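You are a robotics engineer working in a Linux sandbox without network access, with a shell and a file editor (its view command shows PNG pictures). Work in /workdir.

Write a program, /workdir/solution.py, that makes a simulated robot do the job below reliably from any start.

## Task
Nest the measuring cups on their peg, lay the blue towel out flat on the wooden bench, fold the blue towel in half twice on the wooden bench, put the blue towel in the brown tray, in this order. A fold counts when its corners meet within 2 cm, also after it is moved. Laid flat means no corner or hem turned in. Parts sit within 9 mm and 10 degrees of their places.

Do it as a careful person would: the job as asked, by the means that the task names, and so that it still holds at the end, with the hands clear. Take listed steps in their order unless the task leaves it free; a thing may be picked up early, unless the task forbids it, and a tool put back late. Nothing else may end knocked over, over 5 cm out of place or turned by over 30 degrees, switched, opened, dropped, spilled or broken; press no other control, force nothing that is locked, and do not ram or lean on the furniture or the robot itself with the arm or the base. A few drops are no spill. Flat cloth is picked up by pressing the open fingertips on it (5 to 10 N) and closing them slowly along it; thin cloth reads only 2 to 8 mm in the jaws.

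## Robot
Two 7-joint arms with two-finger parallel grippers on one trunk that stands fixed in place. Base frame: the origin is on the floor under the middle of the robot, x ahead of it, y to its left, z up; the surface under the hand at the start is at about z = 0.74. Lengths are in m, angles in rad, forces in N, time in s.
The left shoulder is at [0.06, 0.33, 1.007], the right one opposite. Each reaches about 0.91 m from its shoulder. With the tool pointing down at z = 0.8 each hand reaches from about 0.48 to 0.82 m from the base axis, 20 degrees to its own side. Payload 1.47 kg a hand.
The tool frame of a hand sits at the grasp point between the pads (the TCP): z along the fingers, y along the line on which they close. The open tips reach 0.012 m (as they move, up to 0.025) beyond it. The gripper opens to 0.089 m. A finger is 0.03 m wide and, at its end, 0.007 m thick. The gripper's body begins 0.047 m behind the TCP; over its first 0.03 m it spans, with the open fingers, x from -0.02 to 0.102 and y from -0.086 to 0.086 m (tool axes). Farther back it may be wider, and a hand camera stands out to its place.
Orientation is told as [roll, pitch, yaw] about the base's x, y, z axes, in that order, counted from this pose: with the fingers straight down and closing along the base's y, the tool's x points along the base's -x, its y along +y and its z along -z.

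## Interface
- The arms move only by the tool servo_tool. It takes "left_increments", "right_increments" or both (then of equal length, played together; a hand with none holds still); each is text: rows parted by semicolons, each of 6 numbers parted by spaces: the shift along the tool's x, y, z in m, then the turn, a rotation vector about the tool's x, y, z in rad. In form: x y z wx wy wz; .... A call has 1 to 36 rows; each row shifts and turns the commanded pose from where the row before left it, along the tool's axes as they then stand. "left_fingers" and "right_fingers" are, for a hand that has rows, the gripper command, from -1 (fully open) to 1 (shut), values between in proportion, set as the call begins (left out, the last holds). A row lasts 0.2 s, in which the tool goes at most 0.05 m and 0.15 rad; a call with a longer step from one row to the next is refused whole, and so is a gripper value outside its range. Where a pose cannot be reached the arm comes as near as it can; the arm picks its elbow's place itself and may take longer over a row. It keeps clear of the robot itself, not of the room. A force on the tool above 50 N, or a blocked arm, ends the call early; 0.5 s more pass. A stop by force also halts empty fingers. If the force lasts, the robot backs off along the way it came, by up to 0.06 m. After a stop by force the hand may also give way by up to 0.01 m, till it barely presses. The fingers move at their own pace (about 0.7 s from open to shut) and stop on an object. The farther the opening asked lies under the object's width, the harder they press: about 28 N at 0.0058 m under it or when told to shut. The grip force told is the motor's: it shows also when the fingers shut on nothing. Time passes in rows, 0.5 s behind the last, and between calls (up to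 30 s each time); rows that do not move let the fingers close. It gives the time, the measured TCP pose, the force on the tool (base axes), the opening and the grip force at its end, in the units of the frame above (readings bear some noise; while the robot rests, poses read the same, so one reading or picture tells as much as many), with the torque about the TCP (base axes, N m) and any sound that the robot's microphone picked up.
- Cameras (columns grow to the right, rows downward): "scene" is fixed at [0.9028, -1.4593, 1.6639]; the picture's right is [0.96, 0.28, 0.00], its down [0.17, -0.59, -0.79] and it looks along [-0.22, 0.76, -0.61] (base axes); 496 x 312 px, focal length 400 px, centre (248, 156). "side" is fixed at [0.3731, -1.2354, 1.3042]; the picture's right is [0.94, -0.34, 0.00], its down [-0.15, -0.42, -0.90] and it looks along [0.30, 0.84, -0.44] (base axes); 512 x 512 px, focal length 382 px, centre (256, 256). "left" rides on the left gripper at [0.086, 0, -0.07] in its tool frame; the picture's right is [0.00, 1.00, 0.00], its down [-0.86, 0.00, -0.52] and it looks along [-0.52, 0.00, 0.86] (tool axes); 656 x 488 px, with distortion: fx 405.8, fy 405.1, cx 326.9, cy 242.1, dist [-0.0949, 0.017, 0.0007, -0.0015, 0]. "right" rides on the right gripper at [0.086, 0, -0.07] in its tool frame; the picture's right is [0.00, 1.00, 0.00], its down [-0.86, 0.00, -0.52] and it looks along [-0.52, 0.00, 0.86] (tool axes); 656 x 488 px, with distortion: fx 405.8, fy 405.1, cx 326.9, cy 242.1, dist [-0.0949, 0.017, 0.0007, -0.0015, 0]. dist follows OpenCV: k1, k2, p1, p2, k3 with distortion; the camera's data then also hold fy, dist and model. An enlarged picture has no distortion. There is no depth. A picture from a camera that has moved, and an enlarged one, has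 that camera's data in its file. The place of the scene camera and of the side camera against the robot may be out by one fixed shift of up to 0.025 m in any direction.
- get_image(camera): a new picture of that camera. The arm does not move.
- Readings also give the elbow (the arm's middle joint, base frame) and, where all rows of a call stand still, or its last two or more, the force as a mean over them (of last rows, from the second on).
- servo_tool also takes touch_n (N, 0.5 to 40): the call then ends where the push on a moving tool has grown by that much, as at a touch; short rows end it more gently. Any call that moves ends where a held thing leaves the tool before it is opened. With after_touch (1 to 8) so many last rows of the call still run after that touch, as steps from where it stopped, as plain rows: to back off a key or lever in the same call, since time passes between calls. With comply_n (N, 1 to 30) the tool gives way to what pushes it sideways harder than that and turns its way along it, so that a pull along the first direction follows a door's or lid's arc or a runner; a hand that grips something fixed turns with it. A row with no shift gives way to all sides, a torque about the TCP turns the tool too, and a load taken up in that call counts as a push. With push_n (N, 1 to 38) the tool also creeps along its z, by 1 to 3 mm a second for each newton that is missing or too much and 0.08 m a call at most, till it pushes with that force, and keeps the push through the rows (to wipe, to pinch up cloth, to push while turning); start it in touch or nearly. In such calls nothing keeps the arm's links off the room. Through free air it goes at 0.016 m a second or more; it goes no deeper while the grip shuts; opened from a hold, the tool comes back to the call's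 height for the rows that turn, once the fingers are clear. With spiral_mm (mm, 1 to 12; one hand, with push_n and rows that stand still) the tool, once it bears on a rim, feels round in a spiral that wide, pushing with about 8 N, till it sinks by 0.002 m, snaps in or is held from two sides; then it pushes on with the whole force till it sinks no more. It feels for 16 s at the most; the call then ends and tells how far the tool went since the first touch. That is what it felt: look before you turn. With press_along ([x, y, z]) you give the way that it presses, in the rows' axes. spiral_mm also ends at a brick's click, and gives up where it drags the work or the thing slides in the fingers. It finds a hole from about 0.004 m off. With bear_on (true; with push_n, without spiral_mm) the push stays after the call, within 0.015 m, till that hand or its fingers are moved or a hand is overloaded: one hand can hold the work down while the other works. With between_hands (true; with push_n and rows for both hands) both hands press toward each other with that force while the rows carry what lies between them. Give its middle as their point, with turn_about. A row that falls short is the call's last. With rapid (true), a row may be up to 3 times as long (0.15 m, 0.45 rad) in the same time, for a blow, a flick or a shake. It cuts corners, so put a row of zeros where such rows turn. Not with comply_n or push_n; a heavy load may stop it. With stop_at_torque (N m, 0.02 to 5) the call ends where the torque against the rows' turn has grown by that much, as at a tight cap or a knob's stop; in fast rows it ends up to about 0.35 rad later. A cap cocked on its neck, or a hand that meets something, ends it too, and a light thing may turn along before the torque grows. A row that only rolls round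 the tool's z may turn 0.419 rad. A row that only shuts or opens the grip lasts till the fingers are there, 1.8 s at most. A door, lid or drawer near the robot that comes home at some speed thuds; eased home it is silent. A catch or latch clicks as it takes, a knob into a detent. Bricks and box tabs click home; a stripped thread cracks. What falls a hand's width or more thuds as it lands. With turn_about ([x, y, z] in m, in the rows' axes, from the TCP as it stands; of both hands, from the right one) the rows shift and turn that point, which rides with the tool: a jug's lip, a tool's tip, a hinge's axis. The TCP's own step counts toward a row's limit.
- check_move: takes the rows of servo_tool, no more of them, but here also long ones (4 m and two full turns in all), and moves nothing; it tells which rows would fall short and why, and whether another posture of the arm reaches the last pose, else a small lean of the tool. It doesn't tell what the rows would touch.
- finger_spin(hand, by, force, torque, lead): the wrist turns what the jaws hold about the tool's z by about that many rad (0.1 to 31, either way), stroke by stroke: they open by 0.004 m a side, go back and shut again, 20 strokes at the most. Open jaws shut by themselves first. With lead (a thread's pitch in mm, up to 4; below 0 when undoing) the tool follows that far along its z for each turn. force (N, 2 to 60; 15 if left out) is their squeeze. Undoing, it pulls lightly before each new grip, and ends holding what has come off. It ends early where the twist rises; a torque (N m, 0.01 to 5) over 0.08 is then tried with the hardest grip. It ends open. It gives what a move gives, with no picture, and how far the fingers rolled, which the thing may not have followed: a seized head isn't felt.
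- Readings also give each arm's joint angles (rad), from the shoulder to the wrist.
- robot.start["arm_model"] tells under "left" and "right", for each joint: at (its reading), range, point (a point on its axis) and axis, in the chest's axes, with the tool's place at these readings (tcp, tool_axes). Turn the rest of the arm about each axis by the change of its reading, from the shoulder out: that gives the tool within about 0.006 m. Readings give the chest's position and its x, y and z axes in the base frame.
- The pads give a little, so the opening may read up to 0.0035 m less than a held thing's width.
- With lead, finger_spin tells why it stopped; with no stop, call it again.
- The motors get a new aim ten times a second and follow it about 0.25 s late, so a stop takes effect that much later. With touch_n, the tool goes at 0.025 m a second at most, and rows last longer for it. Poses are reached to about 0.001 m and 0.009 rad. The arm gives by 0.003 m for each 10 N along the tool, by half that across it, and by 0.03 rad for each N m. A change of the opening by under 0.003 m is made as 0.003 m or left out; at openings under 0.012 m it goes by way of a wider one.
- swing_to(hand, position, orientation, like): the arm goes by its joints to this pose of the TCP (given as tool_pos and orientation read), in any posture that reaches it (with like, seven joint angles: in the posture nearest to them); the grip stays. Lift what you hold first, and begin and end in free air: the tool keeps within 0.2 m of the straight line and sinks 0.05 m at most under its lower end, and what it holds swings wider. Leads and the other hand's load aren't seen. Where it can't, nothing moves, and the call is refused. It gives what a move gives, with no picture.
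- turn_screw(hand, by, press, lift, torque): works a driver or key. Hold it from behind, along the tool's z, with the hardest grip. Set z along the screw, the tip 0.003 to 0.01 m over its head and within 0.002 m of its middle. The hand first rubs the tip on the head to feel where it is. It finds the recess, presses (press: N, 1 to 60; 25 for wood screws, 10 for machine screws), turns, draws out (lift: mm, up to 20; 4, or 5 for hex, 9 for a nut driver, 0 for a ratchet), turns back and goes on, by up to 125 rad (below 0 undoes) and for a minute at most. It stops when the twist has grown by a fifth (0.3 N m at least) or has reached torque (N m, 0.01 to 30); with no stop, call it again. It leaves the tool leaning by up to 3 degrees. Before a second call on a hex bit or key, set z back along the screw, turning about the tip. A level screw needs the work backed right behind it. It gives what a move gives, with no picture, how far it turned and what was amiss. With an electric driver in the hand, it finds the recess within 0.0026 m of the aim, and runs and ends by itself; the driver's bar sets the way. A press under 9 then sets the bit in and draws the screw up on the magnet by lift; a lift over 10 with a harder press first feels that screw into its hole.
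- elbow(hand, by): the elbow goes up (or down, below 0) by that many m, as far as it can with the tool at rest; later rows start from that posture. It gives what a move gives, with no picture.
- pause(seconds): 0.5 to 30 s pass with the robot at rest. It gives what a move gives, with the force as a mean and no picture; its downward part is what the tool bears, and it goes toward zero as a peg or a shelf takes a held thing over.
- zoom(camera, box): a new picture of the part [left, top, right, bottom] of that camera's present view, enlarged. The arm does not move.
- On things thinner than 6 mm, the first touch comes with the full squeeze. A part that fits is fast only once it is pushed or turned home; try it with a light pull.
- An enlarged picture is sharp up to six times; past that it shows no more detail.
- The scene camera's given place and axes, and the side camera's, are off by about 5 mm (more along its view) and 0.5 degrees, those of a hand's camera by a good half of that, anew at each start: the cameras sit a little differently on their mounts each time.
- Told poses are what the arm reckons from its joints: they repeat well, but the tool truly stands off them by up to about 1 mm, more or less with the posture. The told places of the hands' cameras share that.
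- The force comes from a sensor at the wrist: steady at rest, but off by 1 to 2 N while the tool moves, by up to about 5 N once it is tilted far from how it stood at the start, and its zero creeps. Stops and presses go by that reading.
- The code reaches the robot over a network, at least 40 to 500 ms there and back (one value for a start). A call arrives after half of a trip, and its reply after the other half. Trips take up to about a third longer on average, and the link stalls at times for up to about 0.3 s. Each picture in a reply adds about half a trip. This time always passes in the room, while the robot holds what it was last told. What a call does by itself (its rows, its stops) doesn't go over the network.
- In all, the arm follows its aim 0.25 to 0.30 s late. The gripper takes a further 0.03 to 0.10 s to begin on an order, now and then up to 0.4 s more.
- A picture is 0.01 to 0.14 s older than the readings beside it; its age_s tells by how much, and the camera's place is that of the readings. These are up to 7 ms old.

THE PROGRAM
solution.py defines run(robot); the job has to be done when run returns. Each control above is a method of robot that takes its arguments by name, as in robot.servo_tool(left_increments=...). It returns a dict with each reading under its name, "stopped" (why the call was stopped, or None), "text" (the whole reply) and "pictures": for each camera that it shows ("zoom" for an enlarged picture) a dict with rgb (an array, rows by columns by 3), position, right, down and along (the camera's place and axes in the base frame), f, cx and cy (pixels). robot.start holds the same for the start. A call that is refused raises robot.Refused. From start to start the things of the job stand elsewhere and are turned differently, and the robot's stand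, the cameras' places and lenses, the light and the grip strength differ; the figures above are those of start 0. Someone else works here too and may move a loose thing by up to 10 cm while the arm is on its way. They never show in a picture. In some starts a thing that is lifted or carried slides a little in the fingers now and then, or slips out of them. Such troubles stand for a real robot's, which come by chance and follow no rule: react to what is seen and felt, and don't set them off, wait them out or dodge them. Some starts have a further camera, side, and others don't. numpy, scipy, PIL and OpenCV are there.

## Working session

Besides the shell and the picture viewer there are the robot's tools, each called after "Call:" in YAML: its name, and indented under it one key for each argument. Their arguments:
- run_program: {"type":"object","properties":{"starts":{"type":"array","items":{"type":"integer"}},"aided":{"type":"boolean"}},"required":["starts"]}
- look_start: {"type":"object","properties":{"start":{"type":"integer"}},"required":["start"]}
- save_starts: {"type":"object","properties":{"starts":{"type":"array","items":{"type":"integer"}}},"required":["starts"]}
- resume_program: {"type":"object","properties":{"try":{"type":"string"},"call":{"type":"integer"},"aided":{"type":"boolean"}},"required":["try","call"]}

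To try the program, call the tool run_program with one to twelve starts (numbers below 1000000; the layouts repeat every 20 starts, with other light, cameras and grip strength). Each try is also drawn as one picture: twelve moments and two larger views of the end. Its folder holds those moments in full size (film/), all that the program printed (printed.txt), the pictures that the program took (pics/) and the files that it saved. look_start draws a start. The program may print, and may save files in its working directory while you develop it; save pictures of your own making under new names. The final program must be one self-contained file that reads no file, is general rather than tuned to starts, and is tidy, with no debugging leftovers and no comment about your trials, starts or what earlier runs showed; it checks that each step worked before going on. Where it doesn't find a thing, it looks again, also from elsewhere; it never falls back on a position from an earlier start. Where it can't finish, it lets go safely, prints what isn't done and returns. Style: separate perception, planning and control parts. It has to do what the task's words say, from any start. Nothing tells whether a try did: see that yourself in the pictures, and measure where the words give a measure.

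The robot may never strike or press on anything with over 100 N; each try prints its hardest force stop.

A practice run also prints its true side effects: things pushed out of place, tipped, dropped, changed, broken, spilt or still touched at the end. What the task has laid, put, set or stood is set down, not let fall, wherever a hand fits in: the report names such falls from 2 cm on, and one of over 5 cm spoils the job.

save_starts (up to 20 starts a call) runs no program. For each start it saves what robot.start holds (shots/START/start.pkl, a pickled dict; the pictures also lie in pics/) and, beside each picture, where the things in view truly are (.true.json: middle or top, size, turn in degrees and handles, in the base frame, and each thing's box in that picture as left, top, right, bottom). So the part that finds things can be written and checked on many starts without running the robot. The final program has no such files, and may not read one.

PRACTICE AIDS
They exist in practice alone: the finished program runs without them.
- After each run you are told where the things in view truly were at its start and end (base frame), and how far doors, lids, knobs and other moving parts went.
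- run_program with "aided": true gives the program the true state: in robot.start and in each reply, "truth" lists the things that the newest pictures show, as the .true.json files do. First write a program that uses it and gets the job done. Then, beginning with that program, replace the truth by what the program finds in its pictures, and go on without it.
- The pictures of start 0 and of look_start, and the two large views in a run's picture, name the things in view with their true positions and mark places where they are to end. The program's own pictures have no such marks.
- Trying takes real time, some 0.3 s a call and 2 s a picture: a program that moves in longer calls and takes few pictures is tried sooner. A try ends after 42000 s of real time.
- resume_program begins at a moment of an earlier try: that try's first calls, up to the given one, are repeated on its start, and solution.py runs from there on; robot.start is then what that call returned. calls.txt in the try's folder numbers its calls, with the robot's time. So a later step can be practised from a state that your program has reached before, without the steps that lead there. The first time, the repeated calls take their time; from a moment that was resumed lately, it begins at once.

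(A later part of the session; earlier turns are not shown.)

```bash
cd /workdir; cat src/40_plan.py src/44_plan_towel.py src/50_control.py
```

```text
# ----------------------------------------------------------------------------
# Planning: reach
# ----------------------------------------------------------------------------
class Kinematics:
    """Forward and inverse kinematics of one arm, from the model that the robot tells."""

    def __init__(self, start, hand):
        model = start["arm_model"][hand]
        chest = np.array(start["chest position"])
        self.side = SIDE[hand]
        self.zero = np.array(model["at"])
        self.limits = np.array(model["range"])
        self.points = np.array(model["point"]) + chest
        self.axes = np.array([unit(a) for a in model["axis"]])
        self.tool = Pose(np.array(model["tcp"]) + chest, np.array(model["tool_axes"]).T)
        self.shoulder = self.points[0]

    def forward(self, joints):
        """The tool's pose, and each joint's place and axis."""
        rot, shift, points, axes = np.eye(3), np.zeros(3), [], []
        for point, axis, angle in zip(self.points, self.axes, joints - self.zero):
            points.append(rot @ point + shift)
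            axes.append(rot @ axis)
            step = turn(axis * angle)
            shift = shift + rot @ (point - step @ point)
            rot = rot @ step
        return Pose(shift, rot) * self.tool, np.array(points), np.array(axes)

    def balls(self, joints):
        """The middles of a chain of balls that stands for the arm, from the shoulder to the flange."""
        tool, points, _ = self.forward(joints)
        chain = [points[0], points[2], points[3], points[4], points[6] - 0.09 * tool.axes[:, 2], points[6]]
        return np.concatenate([np.linspace(a, b, int(np.linalg.norm(b - a) / 0.05) + 2)[1:]
                               for a, b in zip(chain[:-1], chain[1:])])

    def solve(self, pose, seed):
        joints = np.array(seed, float)
        for _ in range(30):
            tool, points, joint_axes = self.forward(joints)
            error = pose.offset_from(tool) * [1, 1, 1, 0.3, 0.3, 0.3]
            if np.linalg.norm(error) < 5e-4:
                return joints
            jacobian = np.r_[np.cross(joint_axes, tool.place - points).T, 0.3 * joint_axes.T]
            step = jacobian.T @ np.linalg.solve(jacobian @ jacobian.T + 1e-4 * np.eye(6), error)
            joints = joints + step * min(1.0, 0.4 / np.abs(step).max())
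            joints[:6] = np.clip(joints[:6], self.limits[:6, 0] + 0.05, self.limits[:6, 1] - 0.05)
        return None

    def azimuth(self, place):
        return heading(place[:2] - self.shoulder[:2])

    def posture(self, pose):
        """Joint angles with the elbow up and the last joint unwound, or None out of reach."""
        seed = np.array([-self.side * self.azimuth(pose.apply([0, 0, -0.25])), 0.2, 0.0, 1.8, 0.0, 1.2, 0.0])
        seed[6] = -self.side * heading(self.forward(seed)[0].axes.T @ pose.axes[:, 0])
        joints = self.solve(pose, seed)
        if joints is not None:
            joints[6] = wrap(joints[6])
        return joints

    def strain(self, pose):
        """How awkward a pose is: under 1 is well in reach, infinite is out of it."""
        joints = self.posture(pose)
        if joints is None:
            return np.inf
        return max(abs(joints[6]) / 2.75, (1.5 - joints[3]) / 0.85, (joints[3] - 1.5) / 1.54)

    def is_twisted(self, joints):
        """Whether the arm has wound itself far from its natural posture."""
        return abs(joints[2]) > 1.2 and abs(joints[1]) > 0.25 or abs(joints[0]) > 2.2

    def route(self, joints, start, goal):
        """Poses along the straight way to a goal, turning the way that keeps the wrist off its stop."""
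        def along(share):
            return Pose(start.place + share * (goal.place - start.place),
                        turn(share * swing) @ start.axes @ turn([0, 0, share * roll]))

        cross = np.cross(start.axes[:, 2], goal.axes[:, 2])
        swing = unit(cross) * np.arctan2(np.linalg.norm(cross), start.axes[:, 2] @ goal.axes[:, 2])
        roll = heading((turn(swing) @ start.axes).T @ goal.axes[:, 0])
        wrist = joints[6]
        for natural in filter(lambda found: found is not None, (self.posture(along(share)) for share in np.linspace(0, 1, 5))):
            wrist += wrap(natural[6] - wrist)
        roll -= self.side * (wrap(wrist) - wrist)
        return [along(share) for share in np.linspace(0, 1, 7)[1:]]


def viewpoint(axes, target, distance):
    """The pose with these axes from which the hand's camera sees a target clear above the fingers."""
    return Pose(target - distance * axes @ CAMERA.axes @ unit([0, -0.17, 1]) - axes @ CAMERA.place, axes)


def plan_view(model, target, distance, around=0.0, lean=0.0):
    """A viewpoint with the camera turned so far around from the far side, leaning outward as reach demands."""
    azimuth = model.azimuth(target)
    for tried in np.arange(lean, 1.25, 0.1):
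        pose = viewpoint(tool_axes(azimuth + np.pi + around, tried * direction(azimuth)), target, distance)
        if model.strain(pose) < 0.95:
            return pose
    return viewpoint(tool_axes(azimuth + np.pi, 0.4 * direction(azimuth)), target, distance)


def rest_pose(hand):
    return Pose([0.36, 0.40 * SIDE[hand], 1.08], tool_axes(np.pi))


def clearance(models, poses):
    """The gap between the two arms with their hands at these poses."""
    def balls(hand):
        joints = models[hand].posture(poses[hand])
        arm = models[hand].balls(joints) if joints is not None else np.zeros((0, 3))
        return np.r_[np.c_[arm, np.full(len(arm), 0.05)], np.c_[poses[hand].apply(HAND_BALLS[:, :3]), HAND_BALLS[:, 3]]]

    left, right = balls("left")[:, None], balls("right")[None]
    return (np.linalg.norm((left - right)[..., :3], axis=-1) - left[..., 3] - right[..., 3]).min()


def plan_turns(models, joints, now, goals):
    """Steps that take the hands to their goals clear of each other: together, in turn, or by way of their rest."""
    def least_gap(steps):
        poses, gaps = dict(now), [0.04]
        for step in steps:
            for stage in zip(*(models[hand].route(joints[hand], poses[hand], goal) for hand, goal in step.items())):
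                poses.update(zip(step, stage))
                gaps.append(clearance(models, poses))
        return min(gaps)

    in_turn = [{hand: goal} for hand, goal in goals.items()]
    best = (-np.inf, None)
    for steps in ([goals], in_turn, in_turn[::-1], [{hand: rest_pose(hand) for hand in goals}, goals]):
        gap = least_gap(steps)
        if gap > best[0] + 0.005:
            best = gap, steps
        if gap > 0.03:
            break
    return best[1]


# ----------------------------------------------------------------------------
# Planning: the towel
# ----------------------------------------------------------------------------
PINCH_DEPTH = 0.04  # so much cloth is gathered into the jaws
PINCH_INSET = 0.018  # from the corner to the middle of the fingers, along the edge that is pinched
OUTSIDE = 0.01  # the outer finger comes down so far beside that edge
SHUT_TIPS = np.array([0.0, 0.0, tip_reach(0.0)])


class Scene:
    """What stands around the towel, and the free lane between the tray and the cups."""

    def __init__(self, edge, tray, board, cups):
        self.edge, self.tray, self.board, self.cups = edge, tray, board, cups
        self.parts = [part for cup in cups for part in cup.parts()]
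        self.right = tray.corners()[:, 1].max()
        self.left = min([board.corners()[:, 1].min()] + [part[:, 1].min() for part in self.parts])
        self.lane = (self.left + self.right) / 2
        self.near = max(edge + 0.035, 0.3)

    def may_be_cloth(self, xy):
        return (xy[..., 0] > self.edge) & (self.board.gap(xy) > 0.004)

    def room(self, points):
        """The least gap between these points and the tray's rim, the board and the cups."""
        rim = np.maximum(np.abs(self.tray.gap(points) + 0.005) - 0.008, points[:, 2] - BENCH_Z - TRAY_HEIGHT)
        board = np.maximum(self.board.gap(points), points[:, 2] - BENCH_Z - BOARD_THICK)
        return min(gaps.min() for gaps in [rim, board] + [cup_gap(cup, points) - 0.01 for cup in self.cups])


def overhead(model, target, distance):
    """A viewpoint over a point of the bench from which the picture runs along the lane."""
    across = np.array([0.0, -model.side])
    for lean in np.arange(0.0, 0.9, 0.1):
        axes = tool_axes(heading(-across), 0.37 * across + lean * direction(model.azimuth(target)))
        pose = viewpoint(axes, at_height(target, BENCH_Z), distance * (1 - 0.15 * lean))
        if model.strain(pose) < 0.95:
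            break
    return pose


def holding_pose(model, xy, height, camera):
    """The pose with the shut fingertips so high over a point and the camera to that side, leaning as reach demands."""
    outward = direction(model.azimuth(xy))
    near = np.linalg.norm(xy - model.shoulder[:2]) < 0.3 and height < 0.2
    best = (np.inf, None)
    for lean in np.arange(0.0, -0.55, -0.05) if near else np.arange(0.0, 1.5, 0.05):
        axes = tool_axes(heading(-np.asarray(camera)), lean * outward)
        pose = Pose(at_height(xy, BENCH_Z + height) - axes @ SHUT_TIPS, axes)
        strain = model.strain(pose)
        if strain < best[0] or best[0] == np.inf:
            best = strain, pose
        if strain < 0.96:
            break
    return best[1]


class Pinch:
    """A hand's grip on an edge of the cloth next to a corner; side is 1 if that edge leaves it under the camera, or -1."""

    def __init__(self, hand, corner, side, depth, lean=np.zeros(2)):
        self.hand, self.corner, self.side, self.depth, self.lean = hand, corner, side, depth, lean
        self.opening = depth + OUTSIDE
        axes = tool_axes(heading(-side * corner.along), lean)
        tips = at_height(corner.at((depth - OUTSIDE) / 2, PINCH_INSET), BENCH_Z + 0.015 * np.linalg.norm(lean))
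        self.pose = Pose(tips - tip_reach(self.opening) * axes[:, 2], axes)

    def moved_to(self, corner):
        return Pinch(self.hand, corner, self.side, self.depth, self.lean)

    def carried(self, model, xy, height, edge):
        """The hand's pose when it holds the cloth there, with the edge leaving this way."""
        return holding_pose(model, np.asarray(xy), height, self.side * np.asarray(edge))


def pinches(model, hand, scene, corner, depth=PINCH_DEPTH):
    """The ways in which a hand can pinch a corner, each with its drawback."""
    outward = corner.along * np.sign(corner.along @ direction(model.azimuth(corner.place)))
    for side in (1, -1):
        for lean in (0.0, 0.15, -0.15, 0.3, -0.3):
            pinch = Pinch(hand, corner, side, depth, lean * outward)
            strain = model.strain(pinch.pose)
            if strain < 0.97:
                tips = pinch.pose.apply([[0, 0.03, 0], [0, -0.03, 0]])
                if scene.room(pinch.pose.apply(hand_points(pinch.opening))) > 0.003 and tips[:, 0].min() > scene.edge - 0.005:
                    yield pinch, max(strain, 0.6) + 2 * abs(lean) + 0.2 * (side > 0)
                break


def blind_corner(point, way):
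    """A stand-in for a corner, by which a tip of the cloth is pinched squarely."""
    return Corner(point - PINCH_INSET * normal(way), way, normal(way))


def turns_freely(model, pinch):
    """Whether the wrist can follow the pinched edge as that is swung to run across the lane."""
    across = pinch.carried(model, pinch.corner.place, 0.0, [0.0, -model.side])
    joints = [model.posture(pose) for pose in (pinch.pose, across)]
    return all(found is not None for found in joints) and abs(joints[0][6] - joints[1][6]) < 2.2


def plan_pinch(models, hands, scene, corner, others=None, hem=False):
    """The best pinch on a corner by one of these hands, clear of the others' poses; or None."""
    options = [option for hand in hands for option in pinches(models[hand], hand, scene, corner)]
    for pinch, _ in sorted(options, key=lambda option: option[1]):
        if hem and not turns_freely(models[pinch.hand], pinch):
            continue
        if not others or all(clearance(models, {**others, pinch.hand: pinch.pose.moved(lift * UP)}) > 0.015 for lift in (0, 0.11)):
            return pinch
    return None


def plan_pair(models, scene, corners):
    """Pinches for both hands on the two corners of a hem, or None."""
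    for left, right in sorted((corners, corners[::-1]), key=lambda pair: pair[1].place[1] - pair[0].place[1]):
        first = left.place[1] > right.place[1] - 0.08 and plan_pinch(models, ["left"], scene, left, hem=True)
        second = first and plan_pinch(models, ["right"], scene, right, {"left": first.pose}, hem=True)
        if second:
            return first, second
    return None


def plan_trail(scene, hand):
    """Points and heights along which one hand draws the hanging towel out on the bench."""
    start, end = np.array([[0.33, -0.07 * SIDE[hand]], [0.70, 0.16 * SIDE[hand]]]) + [0.0, scene.lane - 0.04]
    return [(start + share * (end - start), height) for share, height in ((0, 0.58), (0.08, 0.53), (0.4, 0.44), (1, 0.22))]


def plan_laying(start, end, drop, height):
    """Places along the lane and heights by which hanging cloth is laid down; it first touches at a flat slant."""
    return [(start, drop + 0.06)] + [(start + along * (end - start), height + (1 - down) * (drop - height))
                                     for along, down in ((0.06, 0.0), (0.3, 0.2), (0.7, 0.66), (1.0, 1.0))]


def pinchable(corner):
    return corner if corner.score > CLEAN else blind_corner(corner.tip, corner.way)


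def frame_corner(frame, end, side, across=False):
    """A corner of a rectangle, to be pinched on its end, or (across) on its side."""
    edges = -end * frame.axes[0], -side * frame.axes[1]
    return Corner(frame.at(frame.size / 2 * [end, side]), *(edges[::-1] if across else edges))


def plan_fold_arc(length, short, height):
    """Distances from the goal edge and heights by which an edge comes down on it without dragging the lower layer."""
    free = length / 2 - short
    return [(length / 2 - free * share * np.cos(angle), max(free * share * np.sin(angle), height))
            for angle, share in ((2.4, 0.92), (1.57, 0.8), (0.9, 0.86), (0.5, 0.92), (0.2, 0.97), (0.0, 1.0))]


# ----------------------------------------------------------------------------
# Control: arms and cameras
# ----------------------------------------------------------------------------
class Arms:
    """Moves the hands along paths given in the base frame.

    Rows count from the commanded pose, which is not told; aim is its estimate from the rows sent and the poses read.
    """

    ROW_SHIFT, ROW_TURN, ROWS = 0.048, 0.145, 36

    def __init__(self, robot):
        self.robot = robot
        self.state = robot.start
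        self.model = {hand: Kinematics(robot.start, hand) for hand in HANDS}
        self.aim = {hand: self.pose(hand) for hand in HANDS}

    def pose(self, hand):
        axes = Rotation.from_euler("xyz", self.state[hand + "_orientation"]).as_matrix() @ FINGERS_DOWN
        return Pose(self.state[hand + "_tool_pos"], axes)

    def place(self, hand):
        return np.array(self.state[hand + "_tool_pos"])

    def joints(self, hand):
        return np.array(self.state[hand + "_joint angles"])

    def force(self, hand):
        return np.array(self.state[hand + "_contact_force"])

    def opening(self, hand):
        return self.state[hand + "_opening"]

    def is_at(self, hand, pose):
        return self.pose(hand).distance_to(pose) < 0.006 and self.pose(hand).angle_to(pose) < 0.035

    def _servo(self, rows, openings, options):
        arguments = dict(options)
        for hand, hand_rows in rows.items():
            arguments[hand + "_increments"] = "; ".join(" ".join(f"{v:.6f}" for v in row) for row in hand_rows)
            if hand in openings:
                arguments[hand + "_fingers"] = float(np.clip(1 - 2 * openings[hand] / FULL_OPENING, -1, 1))
        self.state = self.robot.servo_tool(**arguments)
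        for hand, hand_rows in rows.items():
            for row in hand_rows:
                self.aim[hand] = self.aim[hand] * Pose(row[:3], turn(row[3:]))
            diverted = self.state["stopped"] or "push_n" in options or hand + " hand out of reach" in self.state["text"]
            on_course = not diverted and self.is_at(hand, self.aim[hand])
            self.aim[hand] = self.aim[hand].toward(self.pose(hand), 0.6 if on_course else 1.0)
        return not self.state["stopped"]

    def follow(self, paths, speed=0.24, openings=None, **options):
        """Runs the hands together through their lists of poses; False if the robot stopped early."""
        poses = {hand: self.aim[hand] for hand in paths}
        rows = {hand: [] for hand in paths}
        row_shift, row_turn = min(0.2 * speed, self.ROW_SHIFT), min(0.03 + speed, self.ROW_TURN)
        for goals in zip(*paths.values()):
            legs = {hand: (goal.place - poses[hand].place, turn_vector(poses[hand].axes.T @ goal.axes))
                    for hand, goal in zip(paths, goals)}
            count = max(max(np.linalg.norm(shift) / row_shift, np.linalg.norm(twist) / row_turn)
                        for shift, twist in legs.values())
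            count = max(1, int(np.ceil(count - 1e-6)))
            for (hand, (shift, twist)), goal in zip(legs.items(), goals):
                for k in range(count):
                    axes = poses[hand].axes @ turn(twist * k / count)
                    rows[hand].append(np.r_[axes.T @ shift, twist] / count)
                poses[hand] = goal
        total = len(next(iter(rows.values())))
        return all(self._servo({hand: r[first:first + self.ROWS] for hand, r in rows.items()}, openings or {}, options)
                   for first in range(0, total, self.ROWS))

    def move(self, hand, pose, opening=None, **options):
        """A straight move of one hand."""
        return self.follow({hand: [pose]}, openings=None if opening is None else {hand: opening}, **options)

    def shift(self, shifts, **options):
        """Shifts each hand by its vector, keeping its axes."""
        return self.follow({hand: [self.aim[hand].moved(by)] for hand, by in shifts.items()}, **options)

    def grip(self, openings, rows=1, **options):
        """Sets the fingers while the hands stand still."""
        return self._servo({hand: [np.zeros(6)] * rows for hand in openings}, openings, options)

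    def pause(self, seconds):
        self.state = self.robot.pause(seconds=seconds)

    def travel(self, goals, openings=None, speed=0.24):
        """Takes the hands through free air to their poses; True if all arrive."""
        paths = {hand: self.model[hand].route(self.joints(hand), self.aim[hand], goal) for hand, goal in goals.items()}
        self.follow(paths, speed=speed, openings=openings)
        return all(self.is_at(hand, goal) for hand, goal in goals.items())

    def untwist(self, hand):
        """Lifts an empty hand well clear and lets the arm swing back into its natural posture."""
        model = self.model[hand]
        azimuth = SIDE[hand] * max(SIDE[hand] * model.azimuth(self.place(hand)), 0.0)
        pose = Pose(at_height(model.shoulder[:2] + 0.45 * direction(azimuth), 1.05), tool_axes(azimuth + np.pi))
        self.shift({hand: max(0.97 - self.place(hand)[2], 0.0) * UP})
        try:
            self.state = self.robot.swing_to(hand=hand, position=pose.place.tolist(), like=model.posture(pose).tolist(),
                                             orientation=[0.0, 0.0, float(wrap(azimuth + np.pi))])
        except self.robot.Refused:
            return
        self.aim[hand] = self.pose(hand)

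    def reach(self, goals, openings=None):
        """Takes empty hands through free air to their poses, untwisting an arm where that is needed."""
        for again in (False, True):
            for hand, goal in goals.items():
                if not self.is_at(hand, goal) and (again or self.model[hand].is_twisted(self.joints(hand))):
                    self.untwist(hand)
            steps = plan_turns(self.model, {hand: self.joints(hand) for hand in HANDS}, self.aim, goals)
            if all(self.travel(step, openings) for step in steps):
                return True
        return False


class Eyes:
    """Takes pictures with the hands' cameras and keeps what is known about each camera."""

    def __init__(self, arms):
        self.arms, self.mounts, self.wood = arms, {}, {}
        self.tool_in_camera = {hand: told_pose(arms.state["pictures"][hand]).inverse() * arms.pose(hand) for hand in HANDS}

    def shoot(self, hand):
        """A raw picture, with the hand's pose and the parts of the robot that may show in it."""
        picture = self.arms.robot.get_image(camera=hand)["pictures"][hand]
        tool, other = told_pose(picture) * self.tool_in_camera[hand], OTHER[hand]
        hiding = [tool.apply(part) for part in finger_parts(self.arms.opening(hand))]
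        hiding += [self.arms.pose(other).apply(part) for part in hand_parts(self.arms.opening(other))]
        balls = self.arms.model[other].balls(self.arms.joints(other))
        hiding += [ball + ARM_RADIUS * BALL for ball in balls]
        ahead = [part for part in hiding if ((part - picture["position"]) @ picture["along"]).min() > 0.01]
        return picture, tool, ahead

    def calibrate(self, hand, shots):
        """Finds a camera's mount and colour cast from shots with open fingers; gives their views."""
        self.mounts[hand] = Mount([shot[0] for shot in shots], [shot[1] for shot in shots])
        self.wood[hand] = np.median([View(picture, hiding=hiding).wood for picture, _, hiding in shots], 0)
        return [self.view(hand, shot) for shot in shots]

    def view(self, hand, shot):
        view = View(shot[0], self.mounts[hand].pose, self.wood[hand], shot[2])
        view.tool = shot[1]
        return view

    def look(self, hand):
        return self.view(hand, self.shoot(hand))
```

```bash
cd /workdir; cat src/70_toweljob.py src/90_run.py dev/proto_fold.py
```

```text
# ----------------------------------------------------------------------------
# Control: handling cloth
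# ----------------------------------------------------------------------------
class ClothHands:
    """Looks at the towel, pinches it and carries it; held tells which hand has which pinch."""

    def __init__(self, arms, eyes, scene):
        self.arms, self.eyes, self.scene, self.models = arms, eyes, scene, arms.model
        self.held = {}

    def free(self):
        return [hand for hand in ("right", "left") if hand not in self.held]

    def holders(self):
        return {hand: self.arms.pose(hand) for hand in self.held}

    def tips(self, hand):
        return self.arms.pose(hand).apply(SHUT_TIPS)

    def span(self):
        return float(np.linalg.norm(self.tips("left") - self.tips("right")))

    def view(self, hand):
        view = self.eyes.look(hand)
        view.hide(self.scene.parts)
        return view

    def lift_clear(self, hands):
        lifts = {hand: 0.9 - self.arms.place(hand)[2] for hand in hands if self.arms.place(hand)[2] < 0.89}
        if lifts:
            self.arms.shift({hand: lift * UP for hand, lift in lifts.items()})

    def look(self, target=None, distance=0.58):
        """A map of the towel, from a hand that is free."""
        free, views = self.free(), []
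        target = np.array([self.scene.near + 0.21, self.scene.lane]) if target is None else target
        self.lift_clear(free)
        for _ in range(2):
            goals = {hand: rest_pose(hand) for hand in free}
            goals[free[0]] = overhead(self.models[free[0]], target, distance)
            self.arms.reach(goals, {hand: FULL_OPENING for hand in free})
            views.append(self.view(free[0]))
            towel = TowelMap(views, self.scene)
            if self.held or not towel.found or len(towel.hidden()) < 60:
                break
            target = (towel.hidden().mean(0) + towel.middle) / 2
        towel.best = towel.corners() if towel.found else []
        record(self, towel)  # DBG
        return towel

    def holds(self):
        return all(self.arms.opening(hand) > 0.0008 for hand in self.held)

    def refind(self, hand, corner, reach=0.015):
        """A corner as this hand's camera now sees it."""
        near = TowelMap([self.view(hand)], self.scene, corner.place - 0.1 - reach, corner.place + 0.1 + reach)
        for reach, twist in ((reach, 0.2), (reach / 3, 0.08), (0.003, 0.04)):
            corner = near.match_corner(corner, corner.hem, reach, twist)
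        return corner

    def pinch(self, *pinches):
        """Pinches the cloth with one hand or two; True if every hand has some."""
        pinches = {pinch.hand: pinch for pinch in pinches}
        openings = {hand: pinch.opening for hand, pinch in pinches.items()}
        goals = {hand: pinches[hand].pose.moved(0.11 * UP) if hand in pinches else rest_pose(hand) for hand in self.free()}
        if not self.arms.reach(goals, openings):
            log('  not reached')  # DBG
            return False
        for hand, pinch in pinches.items():
            if pinch.corner.score > CLEAN:
                corner = self.refind(hand, pinch.corner)
                log('  close', hand, round(corner.score, 2), (corner.place - pinch.corner.place) * 1000, truth_of(self, corner))  # DBG
                if corner.score > 0.6:
                    pinches[hand] = pinch.moved_to(corner)
        self.arms.follow({hand: [pinch.pose.moved(0.05 * UP), pinch.pose.moved(0.006 * UP)] for hand, pinch in pinches.items()}, speed=0.12)
        self.arms.grip(openings, rows=4, push_n=6)
        self.arms.grip({hand: 0.0 for hand in pinches}, rows=4, push_n=6)
        self.held.update(pinches)
        self.arms.shift({hand: 0.02 * UP for hand in pinches}, speed=0.1)
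        log('  PINCH', {hand: self.arms.opening(hand) for hand in pinches})  # DBG
        return self.holds()

    def let_go(self, *hands, opening=0.05):
        """Opens these hands, or all that hold, and lifts them."""
        hands = hands or list(self.held)
        if hands:
            self.arms.grip({hand: opening for hand in hands})
            self.lift_clear(hands)
        self.held = {hand: pinch for hand, pinch in self.held.items() if hand not in hands}

    def station(self, xy, height, span=0.0):
        """Poses for the hands that hold the towel, side by side around a point, the pinched edges facing inward."""
        return {hand: pinch.carried(self.models[hand], np.add(xy, [0.0, SIDE[hand] * span / 2]), height, [0.0, -SIDE[hand]])
                for hand, pinch in self.held.items()}

    def run_through(self, stations, **options):
        """Carries the cloth through these poses; True if the hands still have it."""
        self.arms.follow({hand: [station[hand] for station in stations] for hand in stations[0]}, **options)
        return self.holds()

    def trail(self):
        """Hangs the towel from the hand that holds it and draws it out on the bench."""
        (hand,) = self.held
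        way = plan_trail(self.scene, hand)
        self.arms.shift({hand: at_height((way[0][0] - self.arms.place(hand)[:2]) * [0.3, 0.7], 0.2)})
        self.arms.travel(self.station(*way[0]))
        self.arms.pause(1.0)
        return self.holds() and self.run_through([self.station(*point) for point in way[1:]], speed=0.2)

    def stretch(self, xy, height, longest):
        """Hangs the towel between both hands and draws it taut; gives the span."""
        span = np.clip(self.span() - 0.03, 0.22, longest - 0.03)
        goal = self.station(np.add(xy, [0.05, 0.0]), 0.75 * height, span)
        routes = {hand: self.models[hand].route(self.arms.joints(hand), self.arms.aim[hand], goal[hand]) for hand in HANDS}
        for left, right in zip(routes["left"], routes["right"]):
            apart = (left.place - right.place) * [1, 1, 0]
            widen = max(min(span, 0.25) - np.linalg.norm(apart), 0.0) / 2 * unit(apart)
            left.place, right.place = left.place + widen, right.place - widen
        self.arms.follow(routes)
        self.run_through([self.station(xy, height, span)])
        self.arms.shift({hand: np.array([0.0, SIDE[hand] * (longest - span) / 2, 0.0]) for hand in HANDS}, speed=0.025, touch_n=3)
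        log('  SPAN', round(self.span(), 3), 'of', round(longest, 3), self.arms.force('left'), self.arms.force('right'))  # DBG
        self.arms.robot.towel()  # DBG
        return self.span()

    def lay(self, way, y, span):
        return self.holds() and self.run_through([self.station((x, y), height, span) for x, height in way], speed=0.2)


# ----------------------------------------------------------------------------
# Control: laying the towel flat
# ----------------------------------------------------------------------------
class Spreading:
    """Hung by its diagonal and laid down, the towel shows its other corners; by two of one hem it is laid flat."""

    def __init__(self, hands):
        self.hands, self.scene, self.models = hands, hands.scene, hands.models
        self.trust_pairs = True

    def step(self):
        """One look and one go at the towel; gives its map if it lies flat already."""
        towel = self.hands.look()
        if is_flat(towel):
            return towel
        if not self.by_hem(towel):
            self.by_diagonal(towel)
        self.hands.let_go()
        return None

    def by_hem(self, towel):
        trusted, self.trust_pairs = self.trust_pairs, True
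        for corners in hem_pairs(towel.best) if trusted else []:
            pair = plan_pair(self.models, self.scene, corners)
            if pair:
                log('ACTION pair', [(p.hand, p.side, truth_of(self.hands, p.corner)) for p in pair])  # DBG
                self.trust_pairs = self.hands.pinch(*pair) and self.spread()
                return True
        return False

    def by_diagonal(self, towel):
        hands = self.hands
        first = next(filter(None, (plan_pinch(self.models, HANDS, self.scene, pinchable(corner)) for corner in towel.best)), None)
        log('ACTION single', first and (round(first.corner.score, 2), first.hand, first.side, truth_of(hands, first.corner)))  # DBG
        if not (first and hands.pinch(first) and hands.trail()):
            return
        towel = hands.look(np.array([0.46, self.scene.lane - 0.04]), 0.48)
        if self.by_neighbour(towel):
            return
        holder = hands.tips(first.hand)[:2]
        back = unit(plan_trail(self.scene, first.hand)[0][0] - holder)
        ends = sorted(towel.best, key=lambda corner: -(corner.place - holder) @ back)[:2]
        second = next(filter(None, (plan_pinch(self.models, hands.free(), self.scene, pinchable(corner), hands.holders())
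                                    for corner in ends)), None)
        log('ACTION tip', second and (round(second.corner.score, 2), second.hand, second.side, truth_of(hands, second.corner)))  # DBG
        if not (second and hands.pinch(second)):
            return
        y = self.scene.lane - 0.03
        span = hands.stretch((0.34, y), 0.47, 0.53)
        drop = np.interp(span, (0.36, 0.46), (0.42, 0.28))
        if hands.lay(plan_laying(0.3, 0.68, drop, 0.045), y, span - 0.01):
            kept = max(hands.held.values(), key=lambda pinch: pinch.corner.score)
            if kept.corner.score > CLEAN:
                hands.let_go(OTHER[kept.hand])
                self.by_neighbour(hands.look(np.array([0.46, y]), 0.48))

    def by_neighbour(self, towel):
        """With a corner in one hand, takes the other corner of its hem, if that shows, and spreads the towel."""
        hands = self.hands
        (first,) = hands.held.values()
        for corner in neighbours(towel.best, first.corner.hem, hands.tips(first.hand)):
            second = plan_pinch(self.models, hands.free(), self.scene, corner, hands.holders(), hem=True)
            if second:
                log('ACTION neighbour', (round(corner.score, 2), second.hand, second.side, truth_of(hands, corner)))  # DBG
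                if hands.pinch(second):
                    self.spread()
                return True
        return False

    def spread(self):
        """Lays the towel down the lane from the two corners held; False if they were not those of a whole hem."""
        hands, near, full = self.hands, self.scene.near, TOWEL_WIDTH - 2 * PINCH_INSET
        drop = TOWEL_LENGTH - PINCH_DEPTH
        # A corner falls open best when it is laid with the same face up as it was pinched.
        away = any(SIDE[hand] * (pinch.corner.inward @ normal(pinch.corner.along)) < 0 for hand, pinch in hands.held.items())
        log('  SPREAD away', away, {hand: round(SIDE[hand] * (pinch.corner.inward @ normal(pinch.corner.along))) for hand, pinch in hands.held.items()})  # DBG
        span = hands.stretch((0.36 if away else 0.55, self.scene.lane), drop + 0.07, full + 0.004)
        way = plan_laying(near - 0.03, near + drop + 0.005, drop, 0.012) if away else plan_laying(near + TOWEL_LENGTH + 0.03, near + PINCH_DEPTH, drop, 0.012)
        hands.lay(way, self.scene.lane, min(span - 0.002, full))
        return span > full - 0.02


# ----------------------------------------------------------------------------
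# Control: folding the towel and putting it away
# ----------------------------------------------------------------------------
class Folding:
    """Folds the near hem onto the far one, then the left side onto the right, and carries the towel to the tray."""

    def __init__(self, hands):
        self.hands, self.scene, self.models = hands, hands.scene, hands.models

    def over(self, goals, short, height, lean=None):
        """Poses that hold the pinched edges so high and so far short of their goal corners."""
        poses = {}
        for hand, pinch in self.hands.held.items():
            xy = goals[hand].at(short, PINCH_INSET)
            poses[hand] = pinch.carried(self.models[hand], xy, height, goals[hand].along)
            if lean and hand in lean:
                axes = tool_axes(heading(-pinch.side * goals[hand].along), lean[hand])
                poses[hand] = Pose(at_height(xy, BENCH_Z + height) - axes @ SHUT_TIPS, axes)
        return poses

    def first(self, towel, depth, short, height, opening):
        hands, frame = self.hands, towel.frame()

        def corner(end, hand):
            place = frame_corner(frame, end, SIDE[hand]).place
            return min((corner for corner in towel.best if corner.hem), key=lambda corner: np.linalg.norm(corner.place - place))

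        pair = [min(pinches(self.models[hand], hand, self.scene, corner(-1, hand), depth), key=lambda option: option[1],
                    default=(None,))[0] for hand in HANDS]
        log('ACTION fold1', depth, short, height, opening, [p and p.side for p in pair])  # DBG
        if None in pair or not hands.pinch(*pair):
            return False
        span, y = TOWEL_WIDTH - 2 * PINCH_INSET - 0.002, frame.middle[1]
        if not hands.lay([(0.32, 0.06), (0.31, 0.13), (0.31, 0.2), (0.37, 0.17)], y, span):
            return False
        goals = {hand: Corner(np.array([0.61, y + SIDE[hand] * TOWEL_WIDTH / 2]), np.array([-1.0, 0.0]), np.array([0.0, -SIDE[hand]]))
                 for hand in HANDS}
        hands.run_through([self.over(goals, 0.18, 0.13, {hand: (0.35, 0.0) for hand in HANDS})], speed=0.15)
        for hand in HANDS:
            near = TowelMap([hands.view(hand)], self.scene, goals[hand].place - 0.16, goals[hand].place + 0.16)
            seen = [c for c in near.corners() if c.score > 0.7 and c.inward @ goals[hand].inward > 0.9 and c.along @ goals[hand].along > 0.9] if near.found else []
            log('  goal', hand, [(c.place, round(c.score, 2), truth_of(hands, c)) for c in seen])  # DBG
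            if not seen:
                return False
            goals[hand] = seen[0]
        along = unit(goals["right"].place - goals["left"].place)
        goals = {hand: Corner(goal.place, -normal(along), SIDE[hand] * along) for hand, goal in goals.items()}
        hands.run_through([self.over(goals, *point) for point in plan_fold_arc(TOWEL_LENGTH, short, height)[2:]], speed=0.1)
        hands.arms.robot.towel()  # DBG
        hands.let_go(opening=opening)
        return True

    def second(self, towel, depth, short, height, opening, lean):
        hands, frame = self.hands, towel.frame()
        ends = {"left": -1, "right": 1}
        corners = {hand: frame_corner(frame, end, 1, True) for hand, end in ends.items()}
        goals = {hand: frame_corner(frame, end, -1, True) for hand, end in ends.items()}
        for corner in (*corners.values(), *goals.values()):
            corner.place = corner.at(0.0, 0.004)
        log('ACTION fold2', depth, short, height, opening, lean, frame.middle, frame.angle, frame.size)  # DBG
        if not hands.pinch(*(Pinch(hand, corner, -1, depth) for hand, corner in corners.items())):
            return False
        arc = plan_fold_arc(frame.size[1], short, height)
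        hands.run_through([self.over(goals, *point, {"left": (0.0, -lean * min(k / 2, 1))}) for k, point in enumerate(arc)], speed=0.1)
        hands.arms.robot.towel()  # DBG
        hands.let_go(opening=opening)
        return True

    def put_away(self, towel, depth):
        hands, frame, tray = self.hands, towel.frame(), self.scene.tray
        edge = Corner(frame.at([-PINCH_INSET, -frame.size[1] / 2]), frame.axes[1], frame.axes[0])
        log('ACTION put', depth, frame.middle, frame.angle, frame.size)  # DBG
        pinch = Pinch("right", edge, 1, depth)
        if not hands.pinch(pinch):
            return False
        model, drop = self.models["right"], frame.size[1] - depth
        hands.run_through([{"right": pinch.carried(model, edge.at(inward, PINCH_INSET), height, edge.along)}
                           for inward, height in ((0.04, 0.07), (0.09, 0.16), (0.1, 0.23))], speed=0.1)
        hands.arms.robot.towel()  # DBG
        end = depth - frame.size[1] / 2
        hands.run_through([{"right": pinch.carried(model, tray.at([0.0, across]), height, tray.axes[0])} for across, height in (
            (end + drop + 0.04, 0.23), (end + drop + 0.03, drop + 0.05), (end + 0.7 * drop, 0.75 * drop), (end + 0.02, 0.045), (end, TRAY_FLOOR + 0.012))], speed=0.1)
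        hands.arms.robot.towel()  # DBG
        hands.let_go(opening=0.06)
        return True


# ----------------------------------------------------------------------------
# The job
# ----------------------------------------------------------------------------
def survey(arms, eyes):
    """Each hand looks over its half of the bench from three sides, which also calibrates its camera."""
    shots = {hand: [eyes.shoot(hand)] for hand in HANDS}
    for around, lean in ((-1.6, 0.0), (0.0, 0.37), (1.6, 0.0)):
        arms.travel({hand: plan_view(arms.model[hand], np.array([0.53, 0.32 * SIDE[hand], BENCH_Z + 0.03]), 0.5,
                                     around * SIDE[hand], lean) for hand in HANDS})
        for hand in HANDS:
            shots[hand].append(eyes.shoot(hand))
    return {hand: eyes.calibrate(hand, shots[hand])[1:] for hand in HANDS}
import json
def params():
    q = json.load(open('/workdir/dev/queue.json')); p = q.get(str(run_no()), {}); log('PARAMS', p); return {**q['default'], **p}
def quad(towel):
    frame = towel.frame(); local = frame.local(towel.outline); lines = []
    for axis, sign in ((0, 1), (1, 1), (0, -1), (1, -1)):
        out, along = sign * local[:, axis], local[:, 1 - axis]
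        keep = (np.abs(along) < 0.42 * frame.size[1 - axis]) & (out > 0)
        vx, vy, x, y = cv2.fitLine(towel.outline[keep].astype(np.float32), cv2.DIST_L1, 0, 1e-4, 1e-3).ravel()
        n = normal([vx, vy]); n = n * np.sign(n @ frame.axes[axis] * sign); lines.append((n, n @ [x, y] + 0.001))
    return np.array([np.linalg.solve([a[0], b[0]], [a[1], b[1]]) for a, b in zip(lines, lines[1:] + lines[:1])])  # far-left, near-left, near-right, far-right
def tips_pose(xy, h, camera, lean=(0, 0), opening=0.0):
    axes = tool_axes(heading(-np.asarray(camera)), lean)
    return Pose(at_height(xy, BENCH_Z + h) - tip_reach(opening) * axes[:, 2], axes)
def gather(hands, spots, opening, push, slide=None, steps=1):
    """spots: hand -> (xy, camera)"""
    arms = hands.arms; ops = {h: opening for h in spots}
    P = {h: tips_pose(xy, 0.0, c, opening=opening) for h, (xy, c) in spots.items()}
    ok = arms.reach({h: P[h].moved(0.11 * UP) if h in P else rest_pose(h) for h in HANDS}, ops)
    arms.follow({h: [p.moved(0.05 * UP), p.moved(0.009 * UP)] for h, p in P.items()}, speed=0.12)
    arms.grip(ops, rows=4, push_n=push)
    for k in range(steps): arms.grip({h: opening * (1 - (k + 1) / steps) for h in P}, rows=4 if k == steps - 1 else 1, push_n=push)
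    hands.held.update({h: Pinch(h, Corner(xy, normal(c), c), 1, opening) for h, (xy, c) in spots.items()})
    arms.shift({h: 0.02 * UP for h in P}, speed=0.1)
    log('  PINCH', ok, {h: arms.opening(h) for h in P})
def cam_of(r): return 'side' if 'side' in r.start['pictures'] else 'scene'
def lift_lay(hands, cams, way, tail, half, opening, lean, p):
    """Lays the doubled cloth along way with its tail at this point."""
    arms = hands.arms; r = arms.robot
    tips = {h: hands.tips(h)[:2] for h in HANDS}; c = (tips['left'] + tips['right']) / 2; span = hands.span() - 0.002
    u = normal(way); u = u * np.sign(u @ (tips['left'] - tips['right']))
    def st(xy, h, ln):
        return {k: next((q for q in (tips_pose(xy + SIDE[k] * u * span / 2, h, u * np.sign(u @ cams[k]), -l * way) for l in np.arange(ln, -0.4, -0.05)) if hands.models[k].strain(q) < 0.95)) for k in HANDS}
    drop = half - opening / 2
    arms.shift({h: (drop - 0.03) * UP for h in HANDS}, speed=0.12)
    run = p['back'] + drop
    path = [st(tail + (a * run - p['back']) * way, h, lean) for a, h in ((0, drop + 0.03), (0.05, drop + 0.01), (0.5, drop - 0.045), (0.85, 0.035), (1, p['low']))]
    log('  clear', np.array([clearance(hands.models, s) for s in path]), path[-1]['right'].axes[:, 2])
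    hands.run_through(path[:1], speed=0.12); arms.pause(1); r.towel(cam_of(r))
    hands.run_through(path[1:], speed=p['speed']); r.towel(cam_of(r))
    log('  arrived', [arms.is_at(h, path[-1][h]) for h in HANDS])
    arms.grip({h: p['open'] for h in HANDS}); arms.shift({h: at_height(way * (opening / 2 + 0.01), 0.01) for h in HANDS}, speed=0.08); hands.let_go(opening=p['open'])
def fold1(hands, towel, p):
    Q = quad(towel); ends = {'left': (Q[0] + Q[1]) / 2, 'right': (Q[2] + Q[3]) / 2}; u = unit(ends['left'] - ends['right'])
    cams = {h: -SIDE[h] * u for h in HANDS}; log('quad', Q.round(3).tolist())
    gather(hands, {h: (ends[h] + p['inset'] * cams[h], cams[h]) for h in HANDS}, p['op1'], p['push1'])
    lift_lay(hands, cams, -direction(-p['ang']), np.array([0.475, hands.scene.lane]) + 0.1125 * direction(-p['ang']), TOWEL_LENGTH / 2, p['op1'], p['lean1'], p)
def fold2(hands, towel, p):
    Q = quad(towel); ends = {'left': (Q[1] + Q[2]) / 2, 'right': (Q[0] + Q[3]) / 2}; u = unit(ends['right'] - ends['left'])
    cams = {h: u for h in HANDS}; log('quad', Q.round(3).tolist())
    gather(hands, {h: (ends[h] + SIDE[h] * p['inset'] * u + p['bias2'] * normal(u), cams[h]) for h in HANDS}, p['op2'], p['push2'], steps=p['steps'])
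    lift_lay(hands, cams, normal(direction(-p['ang'])), np.array([0.475, hands.scene.lane]) - 0.084 * normal(direction(-p['ang'])), TOWEL_WIDTH / 2, p['op2'], p['lean2'], p)
def show(hands, tag, target=None):
    towel = hands.look(target, 0.45 if target is not None else 0.58); fold_errors(hands.arms.robot, tag); Q = quad(towel)
    log('SIDES', np.linalg.norm(Q - np.roll(Q, -1, 0), axis=1), 'area %.4f' % towel.area); return towel
def carry_one(hands, towel, p):
    arms, tray = hands.arms, hands.scene.tray; r = arms.robot; Q = quad(towel)
    a, b = Q[list(p['edge'])]; u = unit(b - a); c = Q.mean(0); inward = normal(u) * np.sign(normal(u) @ (c - a))
    cam = u * np.sign(u @ [1, 0.5])
    spot = (a + b) / 2 + inward * (p['op3'] / 2 + p['in3'])
    half = 2 * (c - (a + b) / 2) @ inward; drop = half - 0.024
    if p['tilt']:
        P = tips_pose(spot, p['op3'] / 2 * p['tilt'] + 0.001, cam, p['tilt'] * inward, p['op3'])
        arms.reach({'right': P.moved(0.08 * UP), 'left': rest_pose('left')}, {'right': p['op3']})
        arms.follow({'right': [P.moved(0.01 * UP)]}, speed=0.1); arms.grip({'right': p['op3']}, rows=4, push_n=p['push3']); r.get_image(camera='right')
        log('  PINCH at', arms.place('right') - P.place, np.round(arms.pose('right').axes.T @ arms.state['right_moment'], 3))
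        for w in p['via']:
            by = at_height(inward, 0) * p['follow'] * (arms.opening('right') - w) / 2
            arms.follow({'right': [arms.aim['right'].moved(by)] * (1 if w else 3)}, openings={'right': w}, push_n=p['push3']); 
        hands.held['right'] = Pinch('right', Corner(spot, inward, cam), 1, 0.03); arms.shift({'right': 0.02 * UP}, speed=0.1); log('  PINCH', arms.opening('right')); r.get_image(camera='right')
        if arms.opening('right') < 0.003: return
    else:
        gather(hands, {'right': (spot, cam)}, p['op3'], p['push3']); r.towel(cam_of(r))
    hands.run_through([{'right': tips_pose(spot + inward * d, h, cam)} for d, h in ((0.02, 0.06), (0.05, drop), (0.05, drop + 0.07))], speed=0.1); arms.pause(1); r.towel(cam_of(r)); r.get_image(camera='right')
    k = int(abs(tray.axes[1] @ inward) > 0.7); way = -tray.axes[k] * np.sign(tray.axes[k] @ inward); cam = tray.axes[1 - k] * np.sign(tray.axes[1 - k] @ cam)
    rim = tray.middle - way * tray.size[k] / 2; end = tray.size[k] / 2 - half / 2 + drop
    hands.run_through([{'right': tips_pose(rim + d * way, h, cam)} for d, h in [(-0.05, drop + 0.07), (-0.05, drop + 0.01)]], speed=0.2)
    hands.run_through([{'right': tips_pose(rim + d * way, h, cam)} for d, h in [(0.02, drop - 0.01), (0.08, 0.075), (end - 0.01, 0.04), (end, 0.022)]], speed=0.08); r.towel(cam_of(r))
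    if p['spread']:
        arms.grip({'right': 0.0}, rows=4, push_n=p['spread'])
        arms.follow({'right': [arms.aim['right'].moved(at_height(way * p['op3'] / 2, 0))]}, speed=0.04, openings={'right': p['op3']}, push_n=p['spread'])
    else:
        arms.grip({'right': 0.04}); arms.shift({'right': at_height(way * 0.02, 0.02)}, speed=0.08)
    hands.let_go(opening=0.05)
```

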